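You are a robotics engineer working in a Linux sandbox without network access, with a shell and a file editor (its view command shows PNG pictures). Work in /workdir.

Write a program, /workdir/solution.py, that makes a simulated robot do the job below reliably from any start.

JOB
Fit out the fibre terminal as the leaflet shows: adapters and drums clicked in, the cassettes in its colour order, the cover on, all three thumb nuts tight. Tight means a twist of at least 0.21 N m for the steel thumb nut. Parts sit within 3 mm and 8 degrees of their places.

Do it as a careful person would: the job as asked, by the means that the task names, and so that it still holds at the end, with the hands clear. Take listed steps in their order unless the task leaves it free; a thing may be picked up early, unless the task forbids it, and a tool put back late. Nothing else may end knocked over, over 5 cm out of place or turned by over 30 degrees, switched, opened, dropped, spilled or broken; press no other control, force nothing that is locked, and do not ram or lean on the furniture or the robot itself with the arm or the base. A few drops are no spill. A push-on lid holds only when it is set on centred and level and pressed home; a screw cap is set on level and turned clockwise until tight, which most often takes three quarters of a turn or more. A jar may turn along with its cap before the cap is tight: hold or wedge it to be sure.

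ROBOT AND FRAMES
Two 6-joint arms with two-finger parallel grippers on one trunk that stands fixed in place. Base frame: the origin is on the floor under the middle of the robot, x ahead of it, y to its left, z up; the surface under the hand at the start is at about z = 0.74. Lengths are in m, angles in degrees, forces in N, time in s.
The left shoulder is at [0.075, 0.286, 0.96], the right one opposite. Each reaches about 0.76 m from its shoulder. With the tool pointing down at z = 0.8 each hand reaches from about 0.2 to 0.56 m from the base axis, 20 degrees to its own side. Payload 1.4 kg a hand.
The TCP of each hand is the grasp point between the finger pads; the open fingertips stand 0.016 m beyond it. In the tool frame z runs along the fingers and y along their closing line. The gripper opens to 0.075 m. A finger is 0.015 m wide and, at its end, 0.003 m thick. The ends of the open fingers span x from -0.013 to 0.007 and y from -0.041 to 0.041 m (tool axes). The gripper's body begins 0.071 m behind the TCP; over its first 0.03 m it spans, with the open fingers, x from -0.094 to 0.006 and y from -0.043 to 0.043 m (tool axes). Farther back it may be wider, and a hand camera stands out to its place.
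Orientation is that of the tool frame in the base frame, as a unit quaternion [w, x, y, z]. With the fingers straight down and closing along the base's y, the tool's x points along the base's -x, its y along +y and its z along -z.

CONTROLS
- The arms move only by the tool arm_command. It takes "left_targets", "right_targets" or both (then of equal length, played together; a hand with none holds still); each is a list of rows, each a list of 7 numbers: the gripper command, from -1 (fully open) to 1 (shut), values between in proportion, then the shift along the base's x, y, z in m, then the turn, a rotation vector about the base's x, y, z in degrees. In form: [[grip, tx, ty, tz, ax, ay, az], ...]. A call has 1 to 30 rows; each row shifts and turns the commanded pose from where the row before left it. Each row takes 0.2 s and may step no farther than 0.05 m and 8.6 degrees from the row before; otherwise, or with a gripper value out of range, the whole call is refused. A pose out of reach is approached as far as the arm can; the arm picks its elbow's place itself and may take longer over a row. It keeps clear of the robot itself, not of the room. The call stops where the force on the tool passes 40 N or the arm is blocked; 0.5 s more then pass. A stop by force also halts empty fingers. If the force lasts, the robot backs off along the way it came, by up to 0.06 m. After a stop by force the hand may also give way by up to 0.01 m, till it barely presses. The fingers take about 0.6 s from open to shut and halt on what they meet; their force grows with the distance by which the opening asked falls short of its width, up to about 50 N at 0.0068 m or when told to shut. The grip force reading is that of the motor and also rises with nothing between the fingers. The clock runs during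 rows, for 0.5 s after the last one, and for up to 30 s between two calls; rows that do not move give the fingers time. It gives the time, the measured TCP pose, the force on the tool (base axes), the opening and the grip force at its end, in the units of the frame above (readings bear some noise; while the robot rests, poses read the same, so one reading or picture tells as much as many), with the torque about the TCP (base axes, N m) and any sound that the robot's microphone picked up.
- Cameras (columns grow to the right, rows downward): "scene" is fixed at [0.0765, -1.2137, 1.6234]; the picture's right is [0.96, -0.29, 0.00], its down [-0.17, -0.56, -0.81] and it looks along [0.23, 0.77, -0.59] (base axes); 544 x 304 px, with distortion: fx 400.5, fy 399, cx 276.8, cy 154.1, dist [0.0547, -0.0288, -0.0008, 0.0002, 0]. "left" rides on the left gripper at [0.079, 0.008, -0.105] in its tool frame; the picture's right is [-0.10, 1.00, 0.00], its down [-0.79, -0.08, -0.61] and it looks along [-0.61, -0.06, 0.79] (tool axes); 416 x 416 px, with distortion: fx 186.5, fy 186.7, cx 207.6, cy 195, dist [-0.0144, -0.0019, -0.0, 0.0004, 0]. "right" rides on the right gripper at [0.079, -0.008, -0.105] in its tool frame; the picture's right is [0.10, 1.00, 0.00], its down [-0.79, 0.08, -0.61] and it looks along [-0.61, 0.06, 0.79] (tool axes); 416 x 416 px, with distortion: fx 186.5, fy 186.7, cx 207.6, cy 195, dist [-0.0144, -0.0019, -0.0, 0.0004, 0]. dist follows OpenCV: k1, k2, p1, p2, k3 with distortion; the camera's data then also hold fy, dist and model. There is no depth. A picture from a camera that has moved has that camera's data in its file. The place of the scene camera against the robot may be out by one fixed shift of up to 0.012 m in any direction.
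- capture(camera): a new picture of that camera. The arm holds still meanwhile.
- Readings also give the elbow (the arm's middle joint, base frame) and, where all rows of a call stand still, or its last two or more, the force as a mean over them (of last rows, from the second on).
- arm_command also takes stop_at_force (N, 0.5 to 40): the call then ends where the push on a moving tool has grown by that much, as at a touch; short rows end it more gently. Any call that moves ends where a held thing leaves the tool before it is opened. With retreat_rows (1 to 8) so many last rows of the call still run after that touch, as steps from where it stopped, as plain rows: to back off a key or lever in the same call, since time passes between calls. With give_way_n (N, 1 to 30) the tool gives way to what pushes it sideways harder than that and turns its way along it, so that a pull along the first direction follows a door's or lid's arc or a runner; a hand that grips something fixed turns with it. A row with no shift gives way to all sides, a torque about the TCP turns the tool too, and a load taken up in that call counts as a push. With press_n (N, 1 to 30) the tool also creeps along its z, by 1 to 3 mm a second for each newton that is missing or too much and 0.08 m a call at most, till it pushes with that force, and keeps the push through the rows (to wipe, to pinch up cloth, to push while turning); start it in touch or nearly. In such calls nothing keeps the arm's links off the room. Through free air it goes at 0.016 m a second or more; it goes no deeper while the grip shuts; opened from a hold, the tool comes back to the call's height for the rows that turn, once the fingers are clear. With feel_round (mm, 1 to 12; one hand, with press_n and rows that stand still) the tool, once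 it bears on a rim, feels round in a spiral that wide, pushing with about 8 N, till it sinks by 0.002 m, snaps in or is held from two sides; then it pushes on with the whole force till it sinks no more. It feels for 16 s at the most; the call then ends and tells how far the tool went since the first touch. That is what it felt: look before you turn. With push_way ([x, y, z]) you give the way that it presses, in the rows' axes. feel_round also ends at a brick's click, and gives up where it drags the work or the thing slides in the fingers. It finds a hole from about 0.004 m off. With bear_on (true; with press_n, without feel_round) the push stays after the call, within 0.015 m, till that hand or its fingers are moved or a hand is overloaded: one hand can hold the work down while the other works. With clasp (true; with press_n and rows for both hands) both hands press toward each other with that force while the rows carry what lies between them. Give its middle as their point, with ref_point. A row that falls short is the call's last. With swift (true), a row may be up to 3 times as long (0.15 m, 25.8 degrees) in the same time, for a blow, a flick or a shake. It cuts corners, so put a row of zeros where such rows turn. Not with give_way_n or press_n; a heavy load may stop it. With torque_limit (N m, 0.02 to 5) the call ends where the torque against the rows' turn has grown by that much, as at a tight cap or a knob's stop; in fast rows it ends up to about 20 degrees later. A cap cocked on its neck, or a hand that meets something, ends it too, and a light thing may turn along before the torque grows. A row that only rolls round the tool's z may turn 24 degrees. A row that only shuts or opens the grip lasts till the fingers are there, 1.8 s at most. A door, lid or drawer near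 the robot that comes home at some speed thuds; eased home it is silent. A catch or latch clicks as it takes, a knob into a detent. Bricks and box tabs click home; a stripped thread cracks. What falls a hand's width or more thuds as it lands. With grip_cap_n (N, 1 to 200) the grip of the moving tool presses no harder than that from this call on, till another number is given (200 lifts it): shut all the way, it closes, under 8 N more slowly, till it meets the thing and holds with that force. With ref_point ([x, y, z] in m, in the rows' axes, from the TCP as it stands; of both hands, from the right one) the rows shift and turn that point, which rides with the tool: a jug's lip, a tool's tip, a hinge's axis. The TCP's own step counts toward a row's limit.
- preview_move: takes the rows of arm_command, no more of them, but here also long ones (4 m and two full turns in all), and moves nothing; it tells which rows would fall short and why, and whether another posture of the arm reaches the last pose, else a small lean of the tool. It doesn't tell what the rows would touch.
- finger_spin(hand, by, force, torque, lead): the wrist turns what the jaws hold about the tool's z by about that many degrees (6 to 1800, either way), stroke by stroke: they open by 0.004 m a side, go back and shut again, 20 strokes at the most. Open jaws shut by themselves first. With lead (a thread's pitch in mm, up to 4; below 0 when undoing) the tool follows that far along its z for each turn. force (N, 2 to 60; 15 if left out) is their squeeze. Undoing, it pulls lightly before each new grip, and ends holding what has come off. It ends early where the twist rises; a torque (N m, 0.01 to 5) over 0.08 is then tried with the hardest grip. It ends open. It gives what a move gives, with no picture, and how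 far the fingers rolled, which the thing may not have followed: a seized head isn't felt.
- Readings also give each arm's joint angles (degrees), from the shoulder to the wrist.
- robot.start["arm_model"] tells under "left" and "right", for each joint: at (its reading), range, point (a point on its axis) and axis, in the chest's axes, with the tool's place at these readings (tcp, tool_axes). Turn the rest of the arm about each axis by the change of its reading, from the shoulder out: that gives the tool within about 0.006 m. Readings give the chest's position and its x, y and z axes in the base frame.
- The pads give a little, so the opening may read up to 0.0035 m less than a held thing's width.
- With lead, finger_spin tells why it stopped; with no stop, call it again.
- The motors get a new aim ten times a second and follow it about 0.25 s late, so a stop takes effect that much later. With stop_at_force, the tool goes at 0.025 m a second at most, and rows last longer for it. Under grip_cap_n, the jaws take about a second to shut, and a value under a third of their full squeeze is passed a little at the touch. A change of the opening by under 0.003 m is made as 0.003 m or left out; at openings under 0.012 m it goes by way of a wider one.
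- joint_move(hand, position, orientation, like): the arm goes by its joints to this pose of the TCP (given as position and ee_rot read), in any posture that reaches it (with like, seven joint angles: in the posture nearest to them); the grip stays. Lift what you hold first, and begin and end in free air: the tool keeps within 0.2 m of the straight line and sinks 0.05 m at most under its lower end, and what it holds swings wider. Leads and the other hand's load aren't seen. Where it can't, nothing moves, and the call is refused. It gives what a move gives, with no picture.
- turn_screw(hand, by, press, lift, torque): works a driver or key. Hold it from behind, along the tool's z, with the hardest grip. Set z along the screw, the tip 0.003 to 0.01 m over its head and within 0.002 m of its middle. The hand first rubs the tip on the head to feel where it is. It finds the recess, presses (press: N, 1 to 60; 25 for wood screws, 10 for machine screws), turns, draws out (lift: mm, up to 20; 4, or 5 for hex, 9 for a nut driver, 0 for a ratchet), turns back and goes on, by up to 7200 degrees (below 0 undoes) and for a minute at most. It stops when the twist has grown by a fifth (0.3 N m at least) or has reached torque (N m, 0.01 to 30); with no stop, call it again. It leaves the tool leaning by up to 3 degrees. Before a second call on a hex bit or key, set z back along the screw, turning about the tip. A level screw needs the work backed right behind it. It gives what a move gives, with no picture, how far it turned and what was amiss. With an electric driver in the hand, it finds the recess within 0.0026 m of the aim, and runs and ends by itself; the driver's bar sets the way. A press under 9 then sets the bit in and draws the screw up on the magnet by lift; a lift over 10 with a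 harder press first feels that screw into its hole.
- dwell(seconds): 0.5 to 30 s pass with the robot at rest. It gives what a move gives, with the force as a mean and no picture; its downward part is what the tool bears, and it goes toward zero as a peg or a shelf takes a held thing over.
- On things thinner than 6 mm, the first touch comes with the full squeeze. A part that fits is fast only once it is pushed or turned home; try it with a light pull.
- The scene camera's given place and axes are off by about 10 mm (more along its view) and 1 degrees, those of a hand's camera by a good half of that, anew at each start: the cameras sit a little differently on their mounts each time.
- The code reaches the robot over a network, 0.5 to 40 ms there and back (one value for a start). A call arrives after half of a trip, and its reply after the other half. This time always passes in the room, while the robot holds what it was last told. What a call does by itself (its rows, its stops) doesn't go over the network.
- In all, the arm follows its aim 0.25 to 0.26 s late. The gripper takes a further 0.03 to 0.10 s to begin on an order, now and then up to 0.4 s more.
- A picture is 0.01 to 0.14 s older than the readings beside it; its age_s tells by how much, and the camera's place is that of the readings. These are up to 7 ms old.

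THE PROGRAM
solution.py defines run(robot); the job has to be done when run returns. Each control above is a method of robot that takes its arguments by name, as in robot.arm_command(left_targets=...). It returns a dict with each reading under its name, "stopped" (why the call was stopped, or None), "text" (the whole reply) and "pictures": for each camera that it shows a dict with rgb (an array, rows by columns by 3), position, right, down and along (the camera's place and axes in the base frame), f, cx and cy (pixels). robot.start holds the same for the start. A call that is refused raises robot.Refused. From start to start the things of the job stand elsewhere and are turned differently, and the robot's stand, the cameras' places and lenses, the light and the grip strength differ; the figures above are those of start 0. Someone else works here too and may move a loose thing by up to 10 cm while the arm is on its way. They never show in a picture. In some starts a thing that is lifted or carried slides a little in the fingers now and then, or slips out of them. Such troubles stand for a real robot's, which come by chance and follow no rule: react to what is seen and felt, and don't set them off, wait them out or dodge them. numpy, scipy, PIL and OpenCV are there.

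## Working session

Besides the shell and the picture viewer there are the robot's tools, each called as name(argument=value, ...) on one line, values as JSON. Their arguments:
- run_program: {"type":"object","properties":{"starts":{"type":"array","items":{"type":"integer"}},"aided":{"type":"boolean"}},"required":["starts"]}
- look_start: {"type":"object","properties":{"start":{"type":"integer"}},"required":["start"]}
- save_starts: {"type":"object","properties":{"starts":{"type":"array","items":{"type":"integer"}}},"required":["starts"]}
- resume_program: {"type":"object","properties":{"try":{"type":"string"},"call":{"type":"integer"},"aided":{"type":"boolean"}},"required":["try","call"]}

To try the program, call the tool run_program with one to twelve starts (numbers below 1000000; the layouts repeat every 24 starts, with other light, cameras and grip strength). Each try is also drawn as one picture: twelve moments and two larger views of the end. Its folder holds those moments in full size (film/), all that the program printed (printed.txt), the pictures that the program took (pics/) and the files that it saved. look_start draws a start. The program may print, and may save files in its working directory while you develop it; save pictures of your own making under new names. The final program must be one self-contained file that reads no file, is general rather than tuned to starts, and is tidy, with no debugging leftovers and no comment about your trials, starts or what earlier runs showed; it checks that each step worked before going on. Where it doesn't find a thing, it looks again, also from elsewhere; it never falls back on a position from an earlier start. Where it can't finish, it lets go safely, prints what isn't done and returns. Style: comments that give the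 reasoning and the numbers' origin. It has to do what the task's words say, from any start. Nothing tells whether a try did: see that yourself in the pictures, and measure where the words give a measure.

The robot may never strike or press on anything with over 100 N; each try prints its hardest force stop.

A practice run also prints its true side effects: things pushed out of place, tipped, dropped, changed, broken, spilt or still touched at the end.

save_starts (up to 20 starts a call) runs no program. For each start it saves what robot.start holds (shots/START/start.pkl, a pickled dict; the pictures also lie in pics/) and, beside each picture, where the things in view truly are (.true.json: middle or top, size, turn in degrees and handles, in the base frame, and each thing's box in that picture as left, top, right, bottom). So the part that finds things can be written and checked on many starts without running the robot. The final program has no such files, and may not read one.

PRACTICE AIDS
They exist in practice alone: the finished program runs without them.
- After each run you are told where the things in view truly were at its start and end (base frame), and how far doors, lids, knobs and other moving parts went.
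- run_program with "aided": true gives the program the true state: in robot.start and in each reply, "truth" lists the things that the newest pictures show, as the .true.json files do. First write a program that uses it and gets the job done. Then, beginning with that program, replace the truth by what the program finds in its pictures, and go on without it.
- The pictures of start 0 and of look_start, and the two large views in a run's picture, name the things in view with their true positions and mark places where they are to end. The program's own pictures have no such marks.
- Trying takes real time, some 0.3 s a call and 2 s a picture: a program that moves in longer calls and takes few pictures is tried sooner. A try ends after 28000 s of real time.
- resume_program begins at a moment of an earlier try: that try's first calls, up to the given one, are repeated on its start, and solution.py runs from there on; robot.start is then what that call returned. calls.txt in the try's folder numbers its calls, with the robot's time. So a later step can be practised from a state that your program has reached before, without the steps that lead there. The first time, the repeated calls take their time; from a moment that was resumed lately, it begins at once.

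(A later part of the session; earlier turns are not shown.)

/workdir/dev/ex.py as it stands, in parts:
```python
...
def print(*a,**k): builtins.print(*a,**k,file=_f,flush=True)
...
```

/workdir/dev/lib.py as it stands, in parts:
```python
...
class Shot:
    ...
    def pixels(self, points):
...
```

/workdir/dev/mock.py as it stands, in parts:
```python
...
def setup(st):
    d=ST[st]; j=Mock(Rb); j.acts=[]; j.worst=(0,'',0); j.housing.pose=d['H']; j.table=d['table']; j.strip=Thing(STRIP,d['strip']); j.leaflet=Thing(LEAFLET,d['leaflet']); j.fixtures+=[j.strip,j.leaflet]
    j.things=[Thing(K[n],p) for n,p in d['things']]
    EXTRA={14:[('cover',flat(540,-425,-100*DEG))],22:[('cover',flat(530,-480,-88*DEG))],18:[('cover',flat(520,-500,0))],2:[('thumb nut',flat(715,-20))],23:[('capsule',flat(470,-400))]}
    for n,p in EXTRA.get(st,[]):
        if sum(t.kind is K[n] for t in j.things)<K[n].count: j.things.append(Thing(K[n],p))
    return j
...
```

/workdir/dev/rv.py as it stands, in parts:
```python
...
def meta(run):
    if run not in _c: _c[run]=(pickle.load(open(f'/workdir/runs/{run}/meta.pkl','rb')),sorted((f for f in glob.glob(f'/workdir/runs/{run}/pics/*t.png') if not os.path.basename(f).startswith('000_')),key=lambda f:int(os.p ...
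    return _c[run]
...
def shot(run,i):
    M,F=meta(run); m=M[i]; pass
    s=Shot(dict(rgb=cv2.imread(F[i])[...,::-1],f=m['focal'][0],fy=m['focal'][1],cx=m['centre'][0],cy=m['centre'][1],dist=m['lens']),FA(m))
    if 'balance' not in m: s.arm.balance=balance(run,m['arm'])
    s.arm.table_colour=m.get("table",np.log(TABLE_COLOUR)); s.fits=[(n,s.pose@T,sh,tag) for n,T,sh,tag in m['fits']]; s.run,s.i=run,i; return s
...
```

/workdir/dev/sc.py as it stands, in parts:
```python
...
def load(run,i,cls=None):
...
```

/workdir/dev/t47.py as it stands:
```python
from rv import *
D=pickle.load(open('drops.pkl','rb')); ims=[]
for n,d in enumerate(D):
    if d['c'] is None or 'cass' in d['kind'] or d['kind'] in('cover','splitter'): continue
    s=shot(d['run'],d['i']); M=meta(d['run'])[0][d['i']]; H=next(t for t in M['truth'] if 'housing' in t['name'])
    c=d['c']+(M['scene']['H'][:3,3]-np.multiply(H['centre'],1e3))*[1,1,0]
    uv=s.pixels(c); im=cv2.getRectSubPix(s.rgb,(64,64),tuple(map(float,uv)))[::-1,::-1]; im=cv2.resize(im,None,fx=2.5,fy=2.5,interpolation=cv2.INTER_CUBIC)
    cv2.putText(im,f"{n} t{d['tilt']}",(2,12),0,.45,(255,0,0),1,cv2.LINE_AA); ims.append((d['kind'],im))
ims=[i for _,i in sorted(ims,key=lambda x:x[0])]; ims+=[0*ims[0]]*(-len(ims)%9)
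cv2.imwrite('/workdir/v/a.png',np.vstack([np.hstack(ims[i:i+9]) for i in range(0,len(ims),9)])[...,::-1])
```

```bash
cd /workdir/dev; export OMP_NUM_THREADS=1; (timeout 560 python mock.py 0 1 2 3 4 5 6 7 8 9 10 11 > m1.out 2>&1 &) ; timeout 560 python mock.py 12 13 14 15 16 17 18 19 20 21 22 23 > m2.out 2>&1; cat m1.out m2.out
```

```text
0 9s s:spspl s:orcas s:grcas s:brcas s:drdru (6.1, 'stack nut', 16) [] 
1 26s H26/-10 r:drdru s:drdru s:thnut H32/90 H43/20 r:orcas r:brcas H51/-100 s:drdru s:thnut s:thnut (4.4, 'left cover nut', 16) [] 
2 23s s:cocov s:thnut H52/-10 s:grada s:grada r:grcas s:grcas H38/20 s:drdru r:thnut s:thnut H62/60 (5.2, 'stack nut', 16) [] 
3 20s s:spspl r:orcas r:blcas r:blcas s:orcas r:brcas H51/0 (6.6, 'splitter', 28) [] 
4 19s s:thnut s:thnut H48/0 s:spspl s:orcas s:thnut (6.0, 'stack nut', 16) [] 
5 17s H52/10 r:orcas s:drdru r:brcas s:drdru s:thnut (5.8, 'stack nut', 16) [] 
Traceback (most recent call last):
  File "/workdir/dev/mock.py", line 31, in <module>
    j=setup(st); DEV.f=None if v else io.StringIO(); t=time.time(); msgs=[]; lib.print=lambda *a: msgs.append(str(a[-1])); DEV.crash=lambda: (print(traceback.format_exc()),sys.exit())
  File "/workdir/dev/mock.py", line 22, in setup
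    d=ST[st]; j=Mock(Rb); j.acts=[]; j.worst=(0,'',0); j.housing.pose=d['H']; j.table=d['table']; j.strip=Thing(STRIP,d['strip']); j.leaflet=Thing(LEAFLET,d['leaflet']); j.fixtures+=[j.strip,j.leaflet]
      ~~^^^^
KeyError: 6
12 27s s:grada s:grgro s:thnut H0/-70 H52/-40 s:grada s:grada r:orcas s:grcas r:orcas r:brcas s:drdru H322/60 s:grgro s:grgro s:thnut r:cocov s:cocov s:thnut s:thnut (4.9, 'brown cassette', 35) [] 
13 28s s:grada s:grada H52/10 s:grada r:orcas r:orcas s:orcas H51/70 H101/30 r:blcas r:brcas s:cacap H180/-90 s:drdru s:thnut s:thnut s:thnut H82/10 s:cocov s:thnut (4.5, 'brown cassette', 35) [] 
14 18s H52/-10 s:spspl r:brcas s:thnut s:thnut (5.3, 'stack nut', 16) [] 
15 19s s:spspl s:grgro H75/20 s:brcas s:drdru s:thnut (6.8, 'splitter', 28) [] 
16 18s s:blcas r:orcas s:orcas r:grcas s:grcas s:brcas H26/10 s:drdru s:thnut (6.0, 'stack nut', 16) [] 
17 15s s:blcas r:orcas r:grcas r:orcas s:drdru H82/-70 H32/-10 r:drdru s:drdru s:thnut r:cocov s:thnut (6.5, 'orange cassette', 35) [] 
18 8s s:grcas r:brcas s:drdru s:thnut s:thnut (5.6, 'orange cassette', 28) [] 
19 18s s:thnut H48/0 r:orcas s:brcas (4.0, 'stack nut', 8) [] 
20 18s s:spspl s:blcas s:orcas s:grcas r:brcas s:brcas H51/10 s:thnut (6.3, 'brown cassette', 35) [] 
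Traceback (most recent call last):
  File "/workdir/dev/mock.py", line 31, in <module>
    j=setup(st); DEV.f=None if v else io.StringIO(); t=time.time(); msgs=[]; lib.print=lambda *a: msgs.append(str(a[-1])); DEV.crash=lambda: (print(traceback.format_exc()),sys.exit())
  File "/workdir/dev/mock.py", line 22, in setup
    d=ST[st]; j=Mock(Rb); j.acts=[]; j.worst=(0,'',0); j.housing.pose=d['H']; j.table=d['table']; j.strip=Thing(STRIP,d['strip']); j.leaflet=Thing(LEAFLET,d['leaflet']); j.fixtures+=[j.strip,j.leaflet]
      ~~^^^^
KeyError: 21
```

```bash
cd /workdir/dev; export OMP_NUM_THREADS=1; (timeout 300 python mock.py 7 8 9 10 11 > m1.out 2>&1 &) ; timeout 300 python mock.py 22 23 > m2.out 2>&1; sleep 45; cat m1.out m2.out; tail -1 ../runs/022_start267/log.txt; python - <<'E'
import re,collections
T=collections.Counter(); N=collections.Counter(); last=0
for l in open('/workdir/runs/022_start267/calls.log'):
    p=l.split(); t=float(p[1]); k=p[2]; rows=int(p[4]); dt=t-last; last=t
    if k=='arm':
        key='arm'+('_tq' if 'torque_limit' in l else '_cap' if 'grip_cap' in l else '_1' if rows==1 else '')
        nominal=rows*.2+.5; T[key]+=min(dt,nominal); T[key+'_extra']+=max(dt-nominal,0); N[key]+=1
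    else: T[k]+=dt; N[k]+=1
print({k:round(v) for k,v in T.items()},dict(N))
E
grep -n "PLAN fit" ../runs/022_start267/log.txt | awk '{print $1,$6,$7,$8}' | tr '\n' ';'; grep -n "torque_limit" ../runs/022_start267/calls.log | sed -n 5p | cut -d: -f1 | xargs -I{} awk 'NR>={}-2 && NR<={}+8' ../runs/022_start267/calls.log | cut -c1-170
```

```text
7 67s s:grada s:grada s:thnut H48/10 s:grada s:grada r:brcas s:thnut H20/-40 H52/-50 H38/-40 H26/10 H75/-70 H16/-60 H52/-30 r:orcas s:drdru H20/0 s:thnut s:drdru H60/-80 s:drdru H26/-10 H26/-10 H16/0 H16/0 H16/0 H16/0 H16/0 H16/0 H16/0 H0/-10 H16/10 H16/0 H16/0 H20/ (6.0, 'stack nut', 16) [] 
8 17s H32/0 s:thnut r:thnut s:thnut (4.9, 'brown cassette', 35) [] 
22 17s s:grada H26/60 r:orcas r:brcas s:drdru (4.1, 'right cover nut', 16) [] 
23 27s s:grada r:cocov s:grgro s:thnut r:cocov s:grgro r:cocov s:cocov H68/-30 H68/110 r:blcas r:orcas r:orcas r:orcas r:grcas r:brcas s:grgro s:cacap H203/-80 s:drdru s:grgro s:grgro s:cocov s:thnut s:thnut (4.4, 'right cover nut', 16) [] 
[2428s c1485 p283] cpu 386.23 wall 10737.73
{'arm': 1050, 'arm_extra': 312, 'dwe': 323, 'arm_1': 178, 'arm_1_extra': 73, 'arm_cap': 50, 'arm_cap_extra': 139, 'arm_tq': 255, 'arm_tq_extra': 43, 'joi': 5} {'arm': 510, 'dwe': 311, 'arm_1': 255, 'arm_cap': 71, 'arm_tq': 47, 'joi': 7}
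62:[128s adapter 1 left;88:[203s adapter 2 left;108:[248s adapter 3 right;129:[300s adapter 4 left;163:[472s adapter 5 left;175:[513s adapter 5 left;210:[603s splitter right 28;249:[768s blue cassette left;269:[812s orange cassette left;294:[859s green cassette left;317:[925s brown cassette left;344:[994s stack nut left;432:[1346s capsule right 16;451:[1392s right drum right;470:[1435s left drum left;488:[1479s grommet 1 right;513:[1530s grommet 2 right;538:[1578s grommet 3 right;562:[1625s cover right 22;584:[1680s left cover nut;687:[2123s right cover nut;789 1105.8 dwe l 1 g0.00 [0. 0. 0.] [0 0 0] {'seconds': 0.5} > [526.8  57.8  63. ] [-1.5, 1.4, 0.0] [-0.02, -0.01, -0.01] 39.7 0.1 
791 1108.4 arm l 1 g1.00 [0. 0. 0.] [0. 0. 0.] {'grip_cap_n': 8} > [526.7  58.6  61.7] [1.3, 0.2, 0.7] [-0.02, 0.01, 0.03] 26.9 6.4 
792 1114.4 arm l 21 g1.00 [6.3 3.5 0.2] [   3.3   -7.2 -149.8] {'torque_limit': 0.15} > [533.9  62.2  61.9] [1.4, -0.6, -0.5] [0.04, 0.05, 0.05] 26.9 6.5 
793 1115.1 arm l 1 g-0.07 [0. 0. 0.] [0. 0. 0.]  > [533.7  61.4  61.1] [-0.6, -0.1, 0.4] [0.03, -0.02, 0.04] 39.8 0.1 
794 1119.9 arm l 21 g-0.07 [-6.7 -3.4 -0.5] [ -3.4   7.2 149.8]  > [526.4  57.5  62.5] [-4.5, 3.7, -0.2] [0.0, -0.03, -0.02] 39.8 0.1 
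795 1120.9 dwe l 1 g0.00 [0. 0. 0.] [0 0 0] {'seconds': 0.5} > [526.5  57.4  62.7] [-3.4, 2.2, 0.2] [-0.02, -0.02, 0.02] 39.8 0.1 
797 1123.5 arm l 1 g1.00 [0. 0. 0.] [0. 0. 0.] {'grip_cap_n': 8} > [526.1  58.2  59. ] [-1.1, 0.6, -0.1] [-0.01, 0.02, 0.0] 26.9 6.7 
798 1128.3 arm l 21 g1.00 [6.8 3.7 0.5] [   3.6   -7.  -149.8] {'torque_limit': 0.15} > [534.1  62.9  59.2] [2.0, -1.1, 0.3] [0.05, 0.04, 0.06] 26.9 6.4 
799 1129.2 arm l 1 g-0.07 [0. 0. 0.] [0. 0. 0.]  > [533.6  62.4  61.9] [-2.5, 1.1, -0.8] [0.04, -0.01, 0.02] 39.7 0.1 
800 1134.1 arm l 21 g-0.07 [-6.7 -3.4 -0.5] [ -3.5   7.  149.8]  > [527.4  58.   62.7] [6.6, -3.0, -0.5] [-0.02, 0.04, -0.04] 39.7 0.1 
801 1135.1 dwe l 1 g0.00 [0. 0. 0.] [0 0 0] {'seconds': 0.5} > [527.1  58.   62.2] [-0.4, 0.1, 0.0] [-0.04, -0.01, -0.03] 39.7 0.0 
```

```bash
cd /workdir/dev; export OMP_NUM_THREADS=1; cat m1.out | tail -3 | cut -c1-400; (timeout 200 python mock.py 7 v > m2.out 2>&1 &) ; timeout 200 python mock.py 9 v > m1.out 2>&1; grep -v "PLAN slide" m2.out | cut -c12-130 | sed -n 5,60p; echo; grep -v "PLAN slide" m1.out | cut -c12-130 | head -50
```

```text
7 67s s:grada s:grada s:thnut H48/10 s:grada s:grada r:brcas s:thnut H20/-40 H52/-50 H38/-40 H26/10 H75/-70 H16/-60 H52/-30 r:orcas s:drdru H20/0 s:thnut s:drdru H60/-80 s:drdru H26/-10 H26/-10 H16/0 H16/0 H16/0 H16/0 H16/0 H16/0 H16/0 H0/-10 H16/10 H16/0 H16/0 H20/ (6.0, 'stack nut', 16) [] 
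8 17s H32/0 s:thnut r:thnut s:thnut (4.9, 'brown cassette', 35) [] 
 PLAN fit adapter 5 right 8 0.33 1.42
 PLAN fit adapter 1 left 22 1.89 3.39
 PLAN fit adapter 2 left 28 2.15 4.17
 PLAN stage green adapter left 8 [505 198 -79   0   0] -> [496 100  45   0   0] 10.58
 PLAN fit adapter 4 right 28 2.7 2.76
 PLAN stage green adapter left 8 [442 146  90   8   0] -> [496 100  45   0   0] 10.89
 PLAN fit adapter 3 right 28 2.7 3.09
 PLAN place [583 -70 -81   0   0] -> [ 583  -50 -121    0    0] 977.99  7000
 PLAN rake brown cassette left [615 147 -89   0   0] [-73.4  52.1   0. ] 162 -2.14
 PLAN stage thumb nut right 8 [ 430 -100    0    0    0] -> [ 471 -275    0    0    0] 0.46
 PLAN place [ 583  -50 -121    0    0] -> [599 -50 149   0   0] 355.42  7000
 PLAN fit splitter left 28 2.75 5.25
 PLAN place [599 -50 149   0   0] -> [583 -70 159   0   0] 68.29  7000

 PLAN place [574  -7  90   0   0] -> [526 -27 -10   0   0] 1347.41  7000
 PLAN stage green adapter left 8 [389  44 -90   8   0] -> [370 350   0   0   0] 1.18
 PLAN stage green adapter left 8 [389  94 -91   8   0] -> [520 350  23   0   0] 1.19
 PLAN stage thumb nut right 8 [415 -59   0   0   0] -> [ 445 -250    0    09 28s s:grada s:grada s:thnut H26/-90 H64/-1
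most recent call last):
rkdir/dev/mock.py", line 31, in <module>
(st); DEV.f=None if v else io.StringIO(); t=time.time(); msgs=[]; lib.print=lambda *a: msgs.append(str(a[-1])); DEV.cra
 PLAN stage green adapter right 42 [520 150  23   0   0] -> [ 395 -525   45    0    0] 19.7
 PLAN fit adapter 5 right 28 2.7 2.26
 PLAN fit splitter left 35 3.28 3.66
 PLAN fit blue cassette left 8 0.4 1.19
 PLAN rake orange cassette left [673 201 -93   0   0] [-16.   42.1   0. ] 154 0.88
 PLAN rake green cassette left [587 213 -95   0   0] [-58.6  68.3   0. ] 170 -1.48
 PLAN rake orange cassette left [661 244 -84   0   0] [-63.2  64.    0. ] 162 -1.17
 PLAN fit orange cassette left 22 5.24 3.22
 PLAN fit green cassette left 8 0.53 3.01
 PLAN rake brown cassette left [728 407 -71   0   0] [-133.3  -21.3    0. ] 138 -2.6
 PLAN fit brown cassette left 22 2.59 3.22
 PLAN fit stack nut right 16 0.83 6.52
 PLAN fit capsule right 16 0.84 2.99
 PLAN fit left drum left 22 1.41 2.28
 PLAN place [526 -27 -10   0   0] -> [526 -27 -90   0   0] 272.09 all 7000
 PLAN stage drum left 8 [462 587   0   0   0] -> [370 -50   0   0   0] 4.32
 PLAN fit right drum right 16 0.85 1.0
 PLAN fit grommet 2 right 8 0.13 0.42
 PLAN fit grommet 3 right 8 0.43 0.49
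 PLAN fit grommet 1 right 8 0.62 1.21
 PLAN fit cover right 35 6.78 3.23
 PLAN fit right cover nut right 8 0.06 3.82
 PLAN stage thumb nut right 8 [ 445 -250    0    0    0] -> [ 345 -125   75    0    0] 5.99
 PLAN fit left cover nut left 16 0.83 4.73
da s:grada s:thnut H26/-90 H64/-10 s:grada s:grada s:grada r:orcas r:grcas r:orcas r:brcas H0/-80 s:drdru s:thnut (6.5,
```

```bash
cd /workdir/dev; export OMP_NUM_THREADS=1; sleep 30; grep -v "PLAN slide" m2.out | cut -c12-130 | sed -n 17,70p; python - <<'E'
from mock import *
j=setup(7); print(j.table,DEV.xyw(j.strip.pose),DEV.xyw(j.leaflet.pose))
E
```

```text
 PLAN place [599 -50 149   0   0] -> [583 -70 159   0   0] 68.29  7000
 PLAN place [583 -70 159   0   0] -> [583 -10  -1   0   0] 586.19  7000
 PLAN fit blue cassette left 22 2.06 1.63
 PLAN rake orange cassette left [749 361  76   0   0] [-122.3  -57.2    0. ] 138 -2.2
 PLAN fit orange cassette left 28 3.83 3.86
 PLAN fit green cassette left 28 2.21 3.86
 PLAN fit brown cassette left 22 1.79 3.26
 PLAN place [583 -10  -1   0   0] -> [583  10  -1   0   0] 158.61  7000
 PLAN stage drum left 8 [527 139   0   0   0] -> [521 200   0   0   0] 0.18
 PLAN stage thumb nut right 8 [ 511 -423    0    0    0] -> [ 396 -100    0    0    0] 8.5
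 PLAN fit stack nut left 16 0.84 5.99
 PLAN fit capsule right 35 3.07 3.65
 PLAN stage drum left 16 [521 200   0   0   0] -> [421 -75 -15   0   0] 11.28
 PLAN fit left drum right 22 1.54 4.51
 PLAN place [583  10  -1   0   0] -> [583 -50 -81   0   0] 309.08  7000
 PLAN stage drum left 42 [686 194   0   0   0] -> [ 421 -100    0    0    0] 14.54
 PLAN fit right drum right 22 1.41 2.31
 PLAN fit grommet 2 right 8 0.02 0.57
 PLAN fit grommet 3 right 8 0.15 0.63
 PLAN fit grommet 1 right 8 0.66 2.25
 PLAN place [583 -50 -81   0   0] -> [567 -70 -91   0   0] 45.48  7000
 PLAN place [567 -70 -91   0   0] -> [ 583  -50 -101    0    0] 37.5  7000
 PLAN place [ 583  -50 -101    0    0] -> [ 567  -50 -101    0    0] 20.74  7000
 PLAN place [ 567  -50 -101    0    0] -> [ 583  -50 -101    0    0] 17.0  7000
 PLAN place [ 583  -50 -101    0    0] -> [ 567  -50 -101    0    0] 20.74  7000
 PLAN place [ 567  -50 -101    0    0] -> [ 583  -50 -101    0    0] 17.0  7000
 PLAN place [ 583  -50 -101    0    0] -> [ 567  -50 -101    0    0] 20.74  7000
 PLAN place [ 567  -50 -101    0    0] -> [ 583  -50 -101    0    0] 17.0  7000
 PLAN place [ 583  -50 -101    0    0] -> [ 567  -50 -101    0    0] 20.74  7000
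 PLAN place [ 567  -50 -101    0    0] -> [ 567  -50 -111    0    0] 40.93  7000
[[np.int64(366), np.int64(-656)], [np.int64(1006), np.int64(541)]] [432  94  90   0   0] [ 903 -149  -92    0    0]
```

```bash
cd /workdir/dev; export OMP_NUM_THREADS=1; cat x6.py; python - <<'E'
import pickle,numpy as np,collections
D=pickle.load(open('drops.pkl','rb')); print(D[0])
G=collections.defaultdict(list)
for n,d in enumerate(D): G[d['kind'].split()[-1]].append(f"{n}:{d['mode']}:t{d['tilt']}z{None if d['c'] is None else round(d['c'][2]-740 if d['c'][2]>500 else d['c'][2])}")
for k,v in G.items(): print(k,' '.join(v))
E
python t47.py; grep -h "left the fingers\|leaves\|slip" ../runs/0{18,19,20,21,22}_*/log.txt | head
```

```text
from lib import *; import lib,os
N=int(os.getcwd().split('start')[-1].split('/')[0]) if 'start' in os.getcwd() else 0
rng=np.random.default_rng(N)
A,C=(216,220,224,235),(219,231); CAP=300 if N==240 else 900
def nut(job,seat,grip,surround,turn,start,tight):
    arm,hold=grip.arm,grip.hold; pose=raised(hold.pose,2); DEV('TEST',seat.name,tight)
    if not tight: return
    surround(start); arm.jaws(SHUT,grip_cap_n=200); h=lambda: yaw_of(inverse(job.place_of(seat,start))@arm.tool@inverse(pose)); arm.line(arm.goal,22,stride=12)
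    for tw in [0,200,200,400,400,0,600,600,800,800,1000,1000,1300,1300,1600,1600,0]:
        t=job.place_of(seat,start+h())@pose; arm.goal=t; a=arm.aim_for(t,(0,0,-22),-tw); arm.play([a,a])
        DEV('twist',tw,round(h()/DEG,2),'moment',arm.moment[2],'w',arm.wrench[[0,1,2,5]])
    arm.line(arm.goal,stride=12); arm.jaws(hold.width+12)
def drop(job,kind,seats):
    opts=[(p.cost,t,p) for t in job.loose if t.kind is kind for p in job.picks(t) if not p.blockers and p.hold.tilt<=28 and not p.hold.rough]
    seat=rng.choice([s for s in seats if s.kind is kind]); mode=rng.choice(['guide','above','far'],p=[.3,.25,.45]); best=None
    for k in range(30):
        off=rng.normal(0,1.5,2) if mode!='far' and k<1 else rng.uniform(-90,90,2)*[1,.7]-seat.pose[:2,3]*.8
        near=mode!='far' and k<1
        z=seat.pose[2,3]+seat.depth+6 if near and mode=='guide' else max(OVER_POSTS,seat.pose[2,3]+seat.depth+22) if near else CROSSING
        for c,t,p in sorted(opts,key=lambda o:o[0]):
            P=job.housing.pose@flat(*(seat.pose[:2,3]+off),0 if near else rng.uniform(0,6.3),z)@p.hold.poses; l=p.arm.leeway(P)
            if l.max()>8: best=t,p,P[l.argmax()]@inverse(p.hold.pose); break
        if best: break
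    if not best: return
    t,p,P=best; arm=p.arm; job.take(t,p); job.travel(arm,raised(P@inverse(arm.grip),30))
    if near:
        L=inverse(job.housing.pose)@P; job.observe(arm,15); arm.settle(job.housing.pose@L@inverse(arm.grip),tries=2)
    else: arm.line(P@inverse(arm.grip))
    place=arm.load; arm.jaws(min(p.hold.width+25,75)); arm.thing=None; arm.weight=0; job.forget(t)
    DEV('DROP',kind.name,'|',mode if near else 'far','|',*place[:3,3])
    for turn in (0,60,-60): job.look_at(arm,place[:3,3]*[1,1,0]+15*UP,230+100*(kind is COVER),turn)
    if kind is COVER: raise KeyboardInterrupt
def hook(job):
    seats=sum(job.steps,[]); work=job.work; adv=job.advance
    def advance(s):
        if DEV.clock>CAP-60: raise KeyboardInterrupt
        adv(s)
    job.advance=advance; job.finish=lambda: None
    def w():
        if N in A: job.steps=job.steps[2:8]; work(); todo=[NUT,NUT,GROMMET,GROMMET]
        elif N in C: job.steps=[job.steps[1],job.steps[7][:1],job.steps[9],job.steps[10][:1]]; work(); todo=[NUT,NUT]; seats[:]=seats[-2:]
        else: job.get_bearings(); todo=list(rng.permutation([TWIN,TWIN,SINGLE,NUT,NUT,CAPSULE,DRUM,DRUM,GROMMET,GROMMET]))+list(rng.permutation([SPLITTER,*CASSETTES[N%2::2]]))+[COVER]; todo=todo if N%3 else todo[-4:-1]+todo[:-4]+[COVER]
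        for kind in todo:
            if DEV.clock<CAP-50 and job.attempt(job.recover): job.attempt(lambda: drop(job,kind,seats))
    job.work=w
def run(robot):
    DEV.hook=hook; DEV.nut=nut; lib.print=lambda *a: None
    try: lib.run(robot)
    except KeyboardInterrupt: DEV.save()
{'run': '019_start240', 'i': 31, 'kind': 'green cassette', 'mode': 'far', 'place': array([485.56, -33.36, 113.65]), 'c': array([495., -61.,  36.]), 'tilt': 127}
cassette 0:far:t127z36 1:guide:t25z58 23:far:t14z22 42:far:t22z29 43:far:t9z48
nut 2:far:tNonezNone 7:guide:tNonezNone 8:far:tNonezNone 17:guide:tNonezNone 19:guide:tNonezNone 25:guide:tNonezNone 30:far:tNonezNone 38:above:tNonezNone 40:far:tNonezNone 50:far:tNonezNone 53:far:tNonezNone 55:far:tNonezNone 60:far:tNonezNone
grommet 3:above:t90z45 5:above:t180z11 15:guide:t90z14 16:above:t90z45 29:above:t90z18 31:far:t90z24 34:guide:t0z23 35:far:t26z23 44:above:t66z15 51:far:t90z11 54:far:t90z25
drum 4:far:tNonezNone 14:guide:t0z16 20:far:tNonezNone 24:far:tNonezNone 33:above:tNonezNone 46:guide:t84z19 48:far:t180z15 56:far:tNonezNone 62:far:tNonezNone
adapter 6:far:t180z9 9:far:t180z9 11:guide:t0z24 12:guide:t0z24 13:guide:t31z27 26:above:t167z12 27:far:t14z12 28:far:t180z9 36:guide:t25z27 37:far:t116z21 45:guide:t0z24 47:far:t90z23 52:guide:t0z24 57:far:t0z9 59:far:t90z21 61:far:t180z9
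capsule 10:guide:t0z19 18:guide:t180z19 32:guide:t58z21 39:far:t180z19 49:far:t90z15 58:far:t90z11
splitter 21:far:t0z35 41:far:t16z33
cover 22:far:t17z75
[279s c192 p47] TROUBLE the capsule has left the fingers
[473s c367 p80] TROUBLE the grommet has left the fingers
[176s c106 p30] TROUBLE the cover has left the fingers
[591s c423 p95] TROUBLE the brown cassette has left the fingers
```

View /workdir/v/a.png

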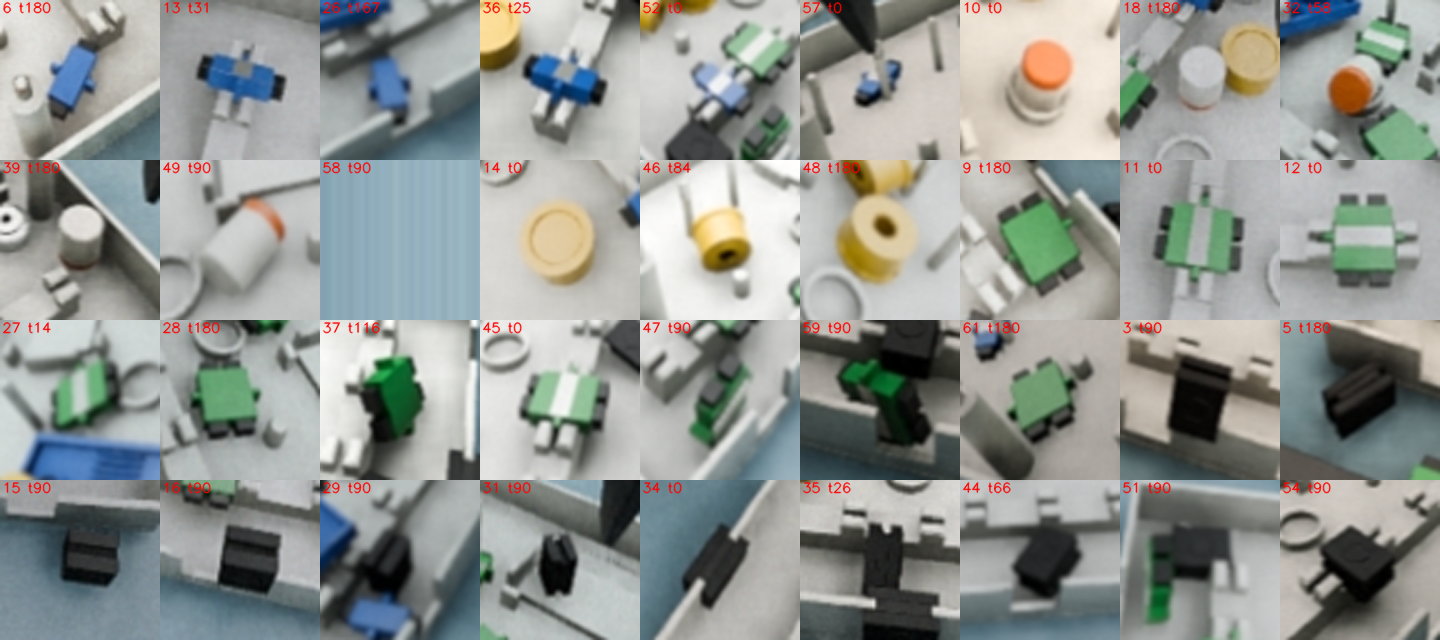

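```bash
cd /workdir/runs; for f in $(grep -l "left the fingers" 0{1,2}*/log.txt); do echo $f; grep -B3 -A3 "left the fingers" $f | cut -c1-150; c=$(grep "left the fingers" $f | head -1 | sed 's/.* c\([0-9]*\) .*/\1/'); awk -v c=$c '$1>=c-4 && $1<=c' $(dirname $f)/calls.log | cut -c1-230; done 2>&1 | head -70
```

```text
013_start120/log.txt
[449s p80] housing [ 1.6  0.3 -1.  -0.2  0.  -0.1] 0.56
[449s p80] rested [-2.8  0.4  7.3 -0.4  1.1 -0.1]
[452s p80] TROUBLE the right arm stopped in row 9 (right hand): the held thing left the tool; the commanded pose is now the measured one
[452s p80] TROUBLE the thumb nut has left the fingers
[456s p81] stock thumb nut 0.47 0.54 [455  28   0   0   0]
[456s p81] PLAN fit left cover nut right 16 1.44 3.67
[460s p82] refind thumb nut [ 1.7 -1.2  0.   0.   0.   0. ] 0.15
awk: cmd. line:1: p80]
awk: cmd. line:1:    ^ syntax error
013_start137/log.txt
[177s p35] took cover error 4.12 13.9 [-0.3  0.  -0.6  0.   0.4  0. ]
[178s p36] grip 13.9 [-3.4 -0.1 -0.1 -0.1  0.4  0.2] 0.4 free [-1.3  0.1 -4.   0.3  0.6 -0.2] 0.7
[180s p36] TROUBLE the right arm stopped in row 6 (right hand): the held thing left the tool; the commanded pose is now the measured one
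[180s p36] TROUBLE the cover has left the fingers
[183s p37] stock cover 0.88 0.89 [ 555 -483   86    0    0]
[183s p37] PLAN fit cover right 0 5.48 1.54
[186s p38] refind cover [-0.9 -2.7  0.   0.   0.   0.1] 0.96
awk: cmd. line:1: p36]
awk: cmd. line:1:    ^ syntax error
018_start158/log.txt
[274s c190 p47] rested [-5.3  1.3  5.6  0.1  1.2  0.2]
[277s c191 p47] wiggled [-4.4  0.9  5.6  0.2  1.   0.1]
[279s c192 p47] TROUBLE the right arm: stopped in row 8 (right hand): the held thing left the tool; the commanded pose is now the measured one
[279s c192 p47] TROUBLE the capsule has left the fingers
[342s c241 p62] stock capsule 0.31 0.4 [558 212   0   0   0]
[342s c241 p62] PLAN fit right drum left 28 2.49 3.37
[349s c244 p63] refind drum [-1.   2.7  0.   0.   0.   0. ] 0.87
188 272.5 dwe l 1 g0.00 [0. 0. 0.] [0 0 0] {'seconds': 0.5} > [254.9 419.4 232.4] [-0.1, 0.7, 0.7] [-0.01, 0.03, -0.04] 41.5 0.0 
189 273.5 dwe l 1 g0.00 [0. 0. 0.] [0 0 0] {'seconds': 0.5} > [254.9 419.4 232.4] [1.0, 0.4, 0.1] [-0.03, 0.01, 0.01] 41.5 0.0 
191 277.3 arm r 13 g1.00 [ 0.3 -0.9 -1.3] [-0.2 -0.   0.2]  > [479.8  -3.3  43.1] [-1.6, -1.2, 3.8] [0.0, 0.01, 0.02] 20.6 52.3 
192 279.4 arm r 13 g1.00 [-0. -0. -0.] [ 0.3  0.2 -0.7]  > [473.5 -18.   29.2] [-1.5, -1.2, 1.1] [0.05, -0.03, 0.0] 0.0 40.4 ['stopped in row 8 (right hand): the held thing left the tool; the commanded pose is now the measured one
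018_start162/log.txt
[465s c365 p80] grip 14.0 [ 1.  -0.2 -0.   0.1 -0.1  0.1] 0.58 free [ 3.5  0.1 -3.8  0.  -0.1 -0. ] 0.65
[473s c367 p80] HEARD heard: thud
[473s c367 p80] TROUBLE the right arm: stopped in row 3 (right hand): the held thing left the tool; the commanded pose is now the measured one
[473s c367 p80] TROUBLE the grommet has left the fingers
[531s c415 p95] stock grommet 0.68 0.36 [293  37 -28   0   0]
[531s c415 p95] PLAN fit grommet 2 right 8 1.78 1.25
[547s c419 p96] refind grommet [1.5 0.4 0.  0.  0.  0. ] 0.83
363 464.0 arm r 2 g1.00 [ 0.  -0.  35.1] [-0. -0.  0.]  > [ 315.3 -529.7   57.1] [0.7, -0.3, -2.3] [-0.04, -0.02, 0.0] 14.0 59.4 
364 465.0 dwe l 1 g0.00 [0. 0. 0.] [0 0 0] {'seconds': 0.5} > [284.5 421.6 230.8] [0.0, 0.3, 0.0] [0.0, -0.01, -0.01] 46.2 0.0 
366 471.6 arm r 30 g1.00 [ 43.7 376.6  76. ] [  6.1  -0.4 181.9]  > [ 361.5 -157.9  135.8] [-3.4, -1.2, -0.6] [-0.04, -0.01, -0.01] 14.0 60.1 
367 473.2 arm r 5 g1.00 [-16.   43.7 -26.5] [ 0.9 -1.  20.2]  > [ 348.1 -118.8  136.2] [0.2, 0.9, -0.3] [0.01, 0.02, 0.0] 0.0 46.1 ['heard: thud', 'stopped in row 3 (right hand): the held thing left the tool; the commanded pose is
018_start168/log.txt
[172s c102 p29] took cover error -1.33 13.8 [-0.2  0.   0.2  0.   0.   0. ]
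[174s c105 p30] grip 13.8 [ 0.6 -0.1  0.5 -0.2 -0.6 -0.2] 0.8 free [ 0.6 -0.1  0.6 -0.3 -0.6 -0.2] 0.8
[176s c106 p30] TROUBLE the right arm: stopped in row 3 (right hand): the held thing left the tool; the commanded pose is now the measured one
[176s c106 p30] TROUBLE the cover has left the fingers
[182s c111 p31] stock cover 0.87 0.95 [ 508 -416   88    0    0]
[182s c111 p31] PLAN fit cover right 8 3.84 1.44
[187s c114 p32] refind cover [-2.   0.2  0.   0.   0.  -0.4] 0.95
102 171.8 arm r 1 g1.00 [0. 0. 0.] [0. 0. 0.] {'grip_cap_n': 200} > [ 511.3 -416.2   51.2] [1.3, -0.6, -0.2] [0.04, 0.29, 0.0] 13.8 50.5 
103 172.8 arm r 2 g1.00 [ 3.2 -0.2 41.6] [-0. -1.  0.]  > [ 508.1 -414.7   74.3] [-2.1, 0.7, -4.7] [-0.01, 0.01, -0.04] 13.8 50.4 
104 173.8 dwe l 1 g0.00 [0. 0. 0.] [0 0 0] {'seconds': 0.5} > [285.4 418.7 229.9] [1.1, -0.5, 0.1] [-0.01, 0.01, 0.01] 74.9 0.0 
106 175.6 arm r 29 g1.00 [-24.8 290.4  54.5] [  8.2   5.6 181.7]  > [ 511.7 -416.9  164.8] [-0.6, -0.4, 0.7] [0.01, -0.01, 0.03] 0.0 33.8 ['stopped in row 3 (right hand): the held thing left the tool; the commanded pose is now the
020_start224/log.txt
[588s c420 p94] still moving [1.5 0.2 4.2]
[589s c422 p95] grip brown cassette 55.3 [ 6.7  0.  -2.1 -0.   0.1 -0.8] 0.72 0.72 => [ 3.5  0.1 -1.  -0.   0.1 -0.2]
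[591s c423 p95] TROUBLE the left arm: stopped in row 5 (left hand): the held thing left the tool; the commanded pose is now the measured one
[591s c423 p95] TROUBLE the brown cassette has left the fingers
[595s c428 p96] stock brown cassette 0.76 0.73 [619 520  18   0   0]
[595s c428 p96] PLAN fit brown cassette left 28 4.09 4.67
[599s c430 p96] still moving [1.3 0.  1.6]
419 586.9 arm l 2 g1.00 [13.7  5.3 55.5] [ 1.3 -3.5 -0. ]  > [629.6 518.   49.3] [-0.9, -0.8, -2.3] [0.03, -0.03, 0.01] 55.3 59.3 
420 587.9 dwe l 1 g0.00 [0. 0. 0.] [0 0 0] {'seconds': 0.5} > [630.9 518.   53.6] [-1.1, -0.3, -0.9] [-0.02, 0.01, -0.02] 55.3 59.9 
421 588.9 dwe l 1 g0.00 [0. 0. 0.] [0 0 0] {'seconds': 0.5} > [631.  518.1  53.7] [0.2, -0.7, -1.2] [0.0, -0.02, 0.0] 55.3 60.3 
423 591.0 arm l 23 g1.00 [ -87.3 -421.7   46.2] [  -1.8    4.2 -108. ]  > [633.5 484.2 134.6] [8.0, 2.6, -0.1] [-0.05, 0.11, 0.04] 0.0 45.0 ['stopped in row 5 (left hand): the held thing left the tool; the commanded pose is now th
```

```bash
cd /workdir/dev; export OMP_NUM_THREADS=1; cat ed.py; grep -c "grip unseen" ../runs/022*/log.txt | sed 's/.*start//' | tr '\n' ' '; grep -h "grip unseen" ../runs/022*/log.txt | awk '{print $6,$7}' | sort | uniq -c | sort -rn | head -8; python - <<'E'
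from rv import *
D=pickle.load(open('drops.pkl','rb')); ims=[]
for n in (5,3,54):
  d=D[n]
  for k in range(3):
    s=shot(d['run'],d['i']+k); M=meta(d['run'])[0][d['i']]; H=next(t for t in M['truth'] if 'housing' in t['name'])
    c=d['c']+(M['scene']['H'][:3,3]-np.multiply(H['centre'],1e3))*[1,1,0]
    uv=s.pixels(c); im=cv2.getRectSubPix(s.rgb,(56,56),tuple(map(float,uv)))[::-1,::-1]; im=cv2.resize(im,None,fx=3,fy=3,interpolation=cv2.INTER_CUBIC)
    ims.append((255*(im/255.)**.5).astype(np.uint8))
cv2.imwrite('/workdir/v/a.png',np.hstack(ims)[...,::-1])
E
```

```text
"""edit helper: sub(old,new) finds the one source file that holds old"""
import glob
def sub(old,new,count=1):
    hits=[p for p in glob.glob('/workdir/src/*.py') if old in open(p).read()]
    assert len(hits)==1,(len(hits),old[:80]); s=open(hits[0]).read(); assert count==0 or s.count(old)==count,(s.count(old),old[:80])
    open(hits[0],'w').write(s.replace(old,new))
def cut(a,b,new):
    """replace from marker a up to (not including) marker b"""
    hits=[p for p in glob.glob('/workdir/src/*.py') if a in open(p).read()]
    assert len(hits)==1,(len(hits),a); s=open(hits[0]).read(); i=s.index(a); j=len(s) if b is None else s.index(b,i+1)
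    open(hits[0],'w').write(s[:i]+new+s[j:])
265/log.txt:1 266/log.txt:0 267/log.txt:0 268/log.txt:0 269/log.txt:0 270/log.txt:19 271/log.txt:0 272/log.txt:0 273/log.txt:2 274/log.txt:0 275/log.txt:0 276/log.txt:0      12 drum 31.8
      5 drum 31.1
      2 drum 31.5
      1 grommet 14.3
      1 grommet 14.1
      1 drum 30.4
```

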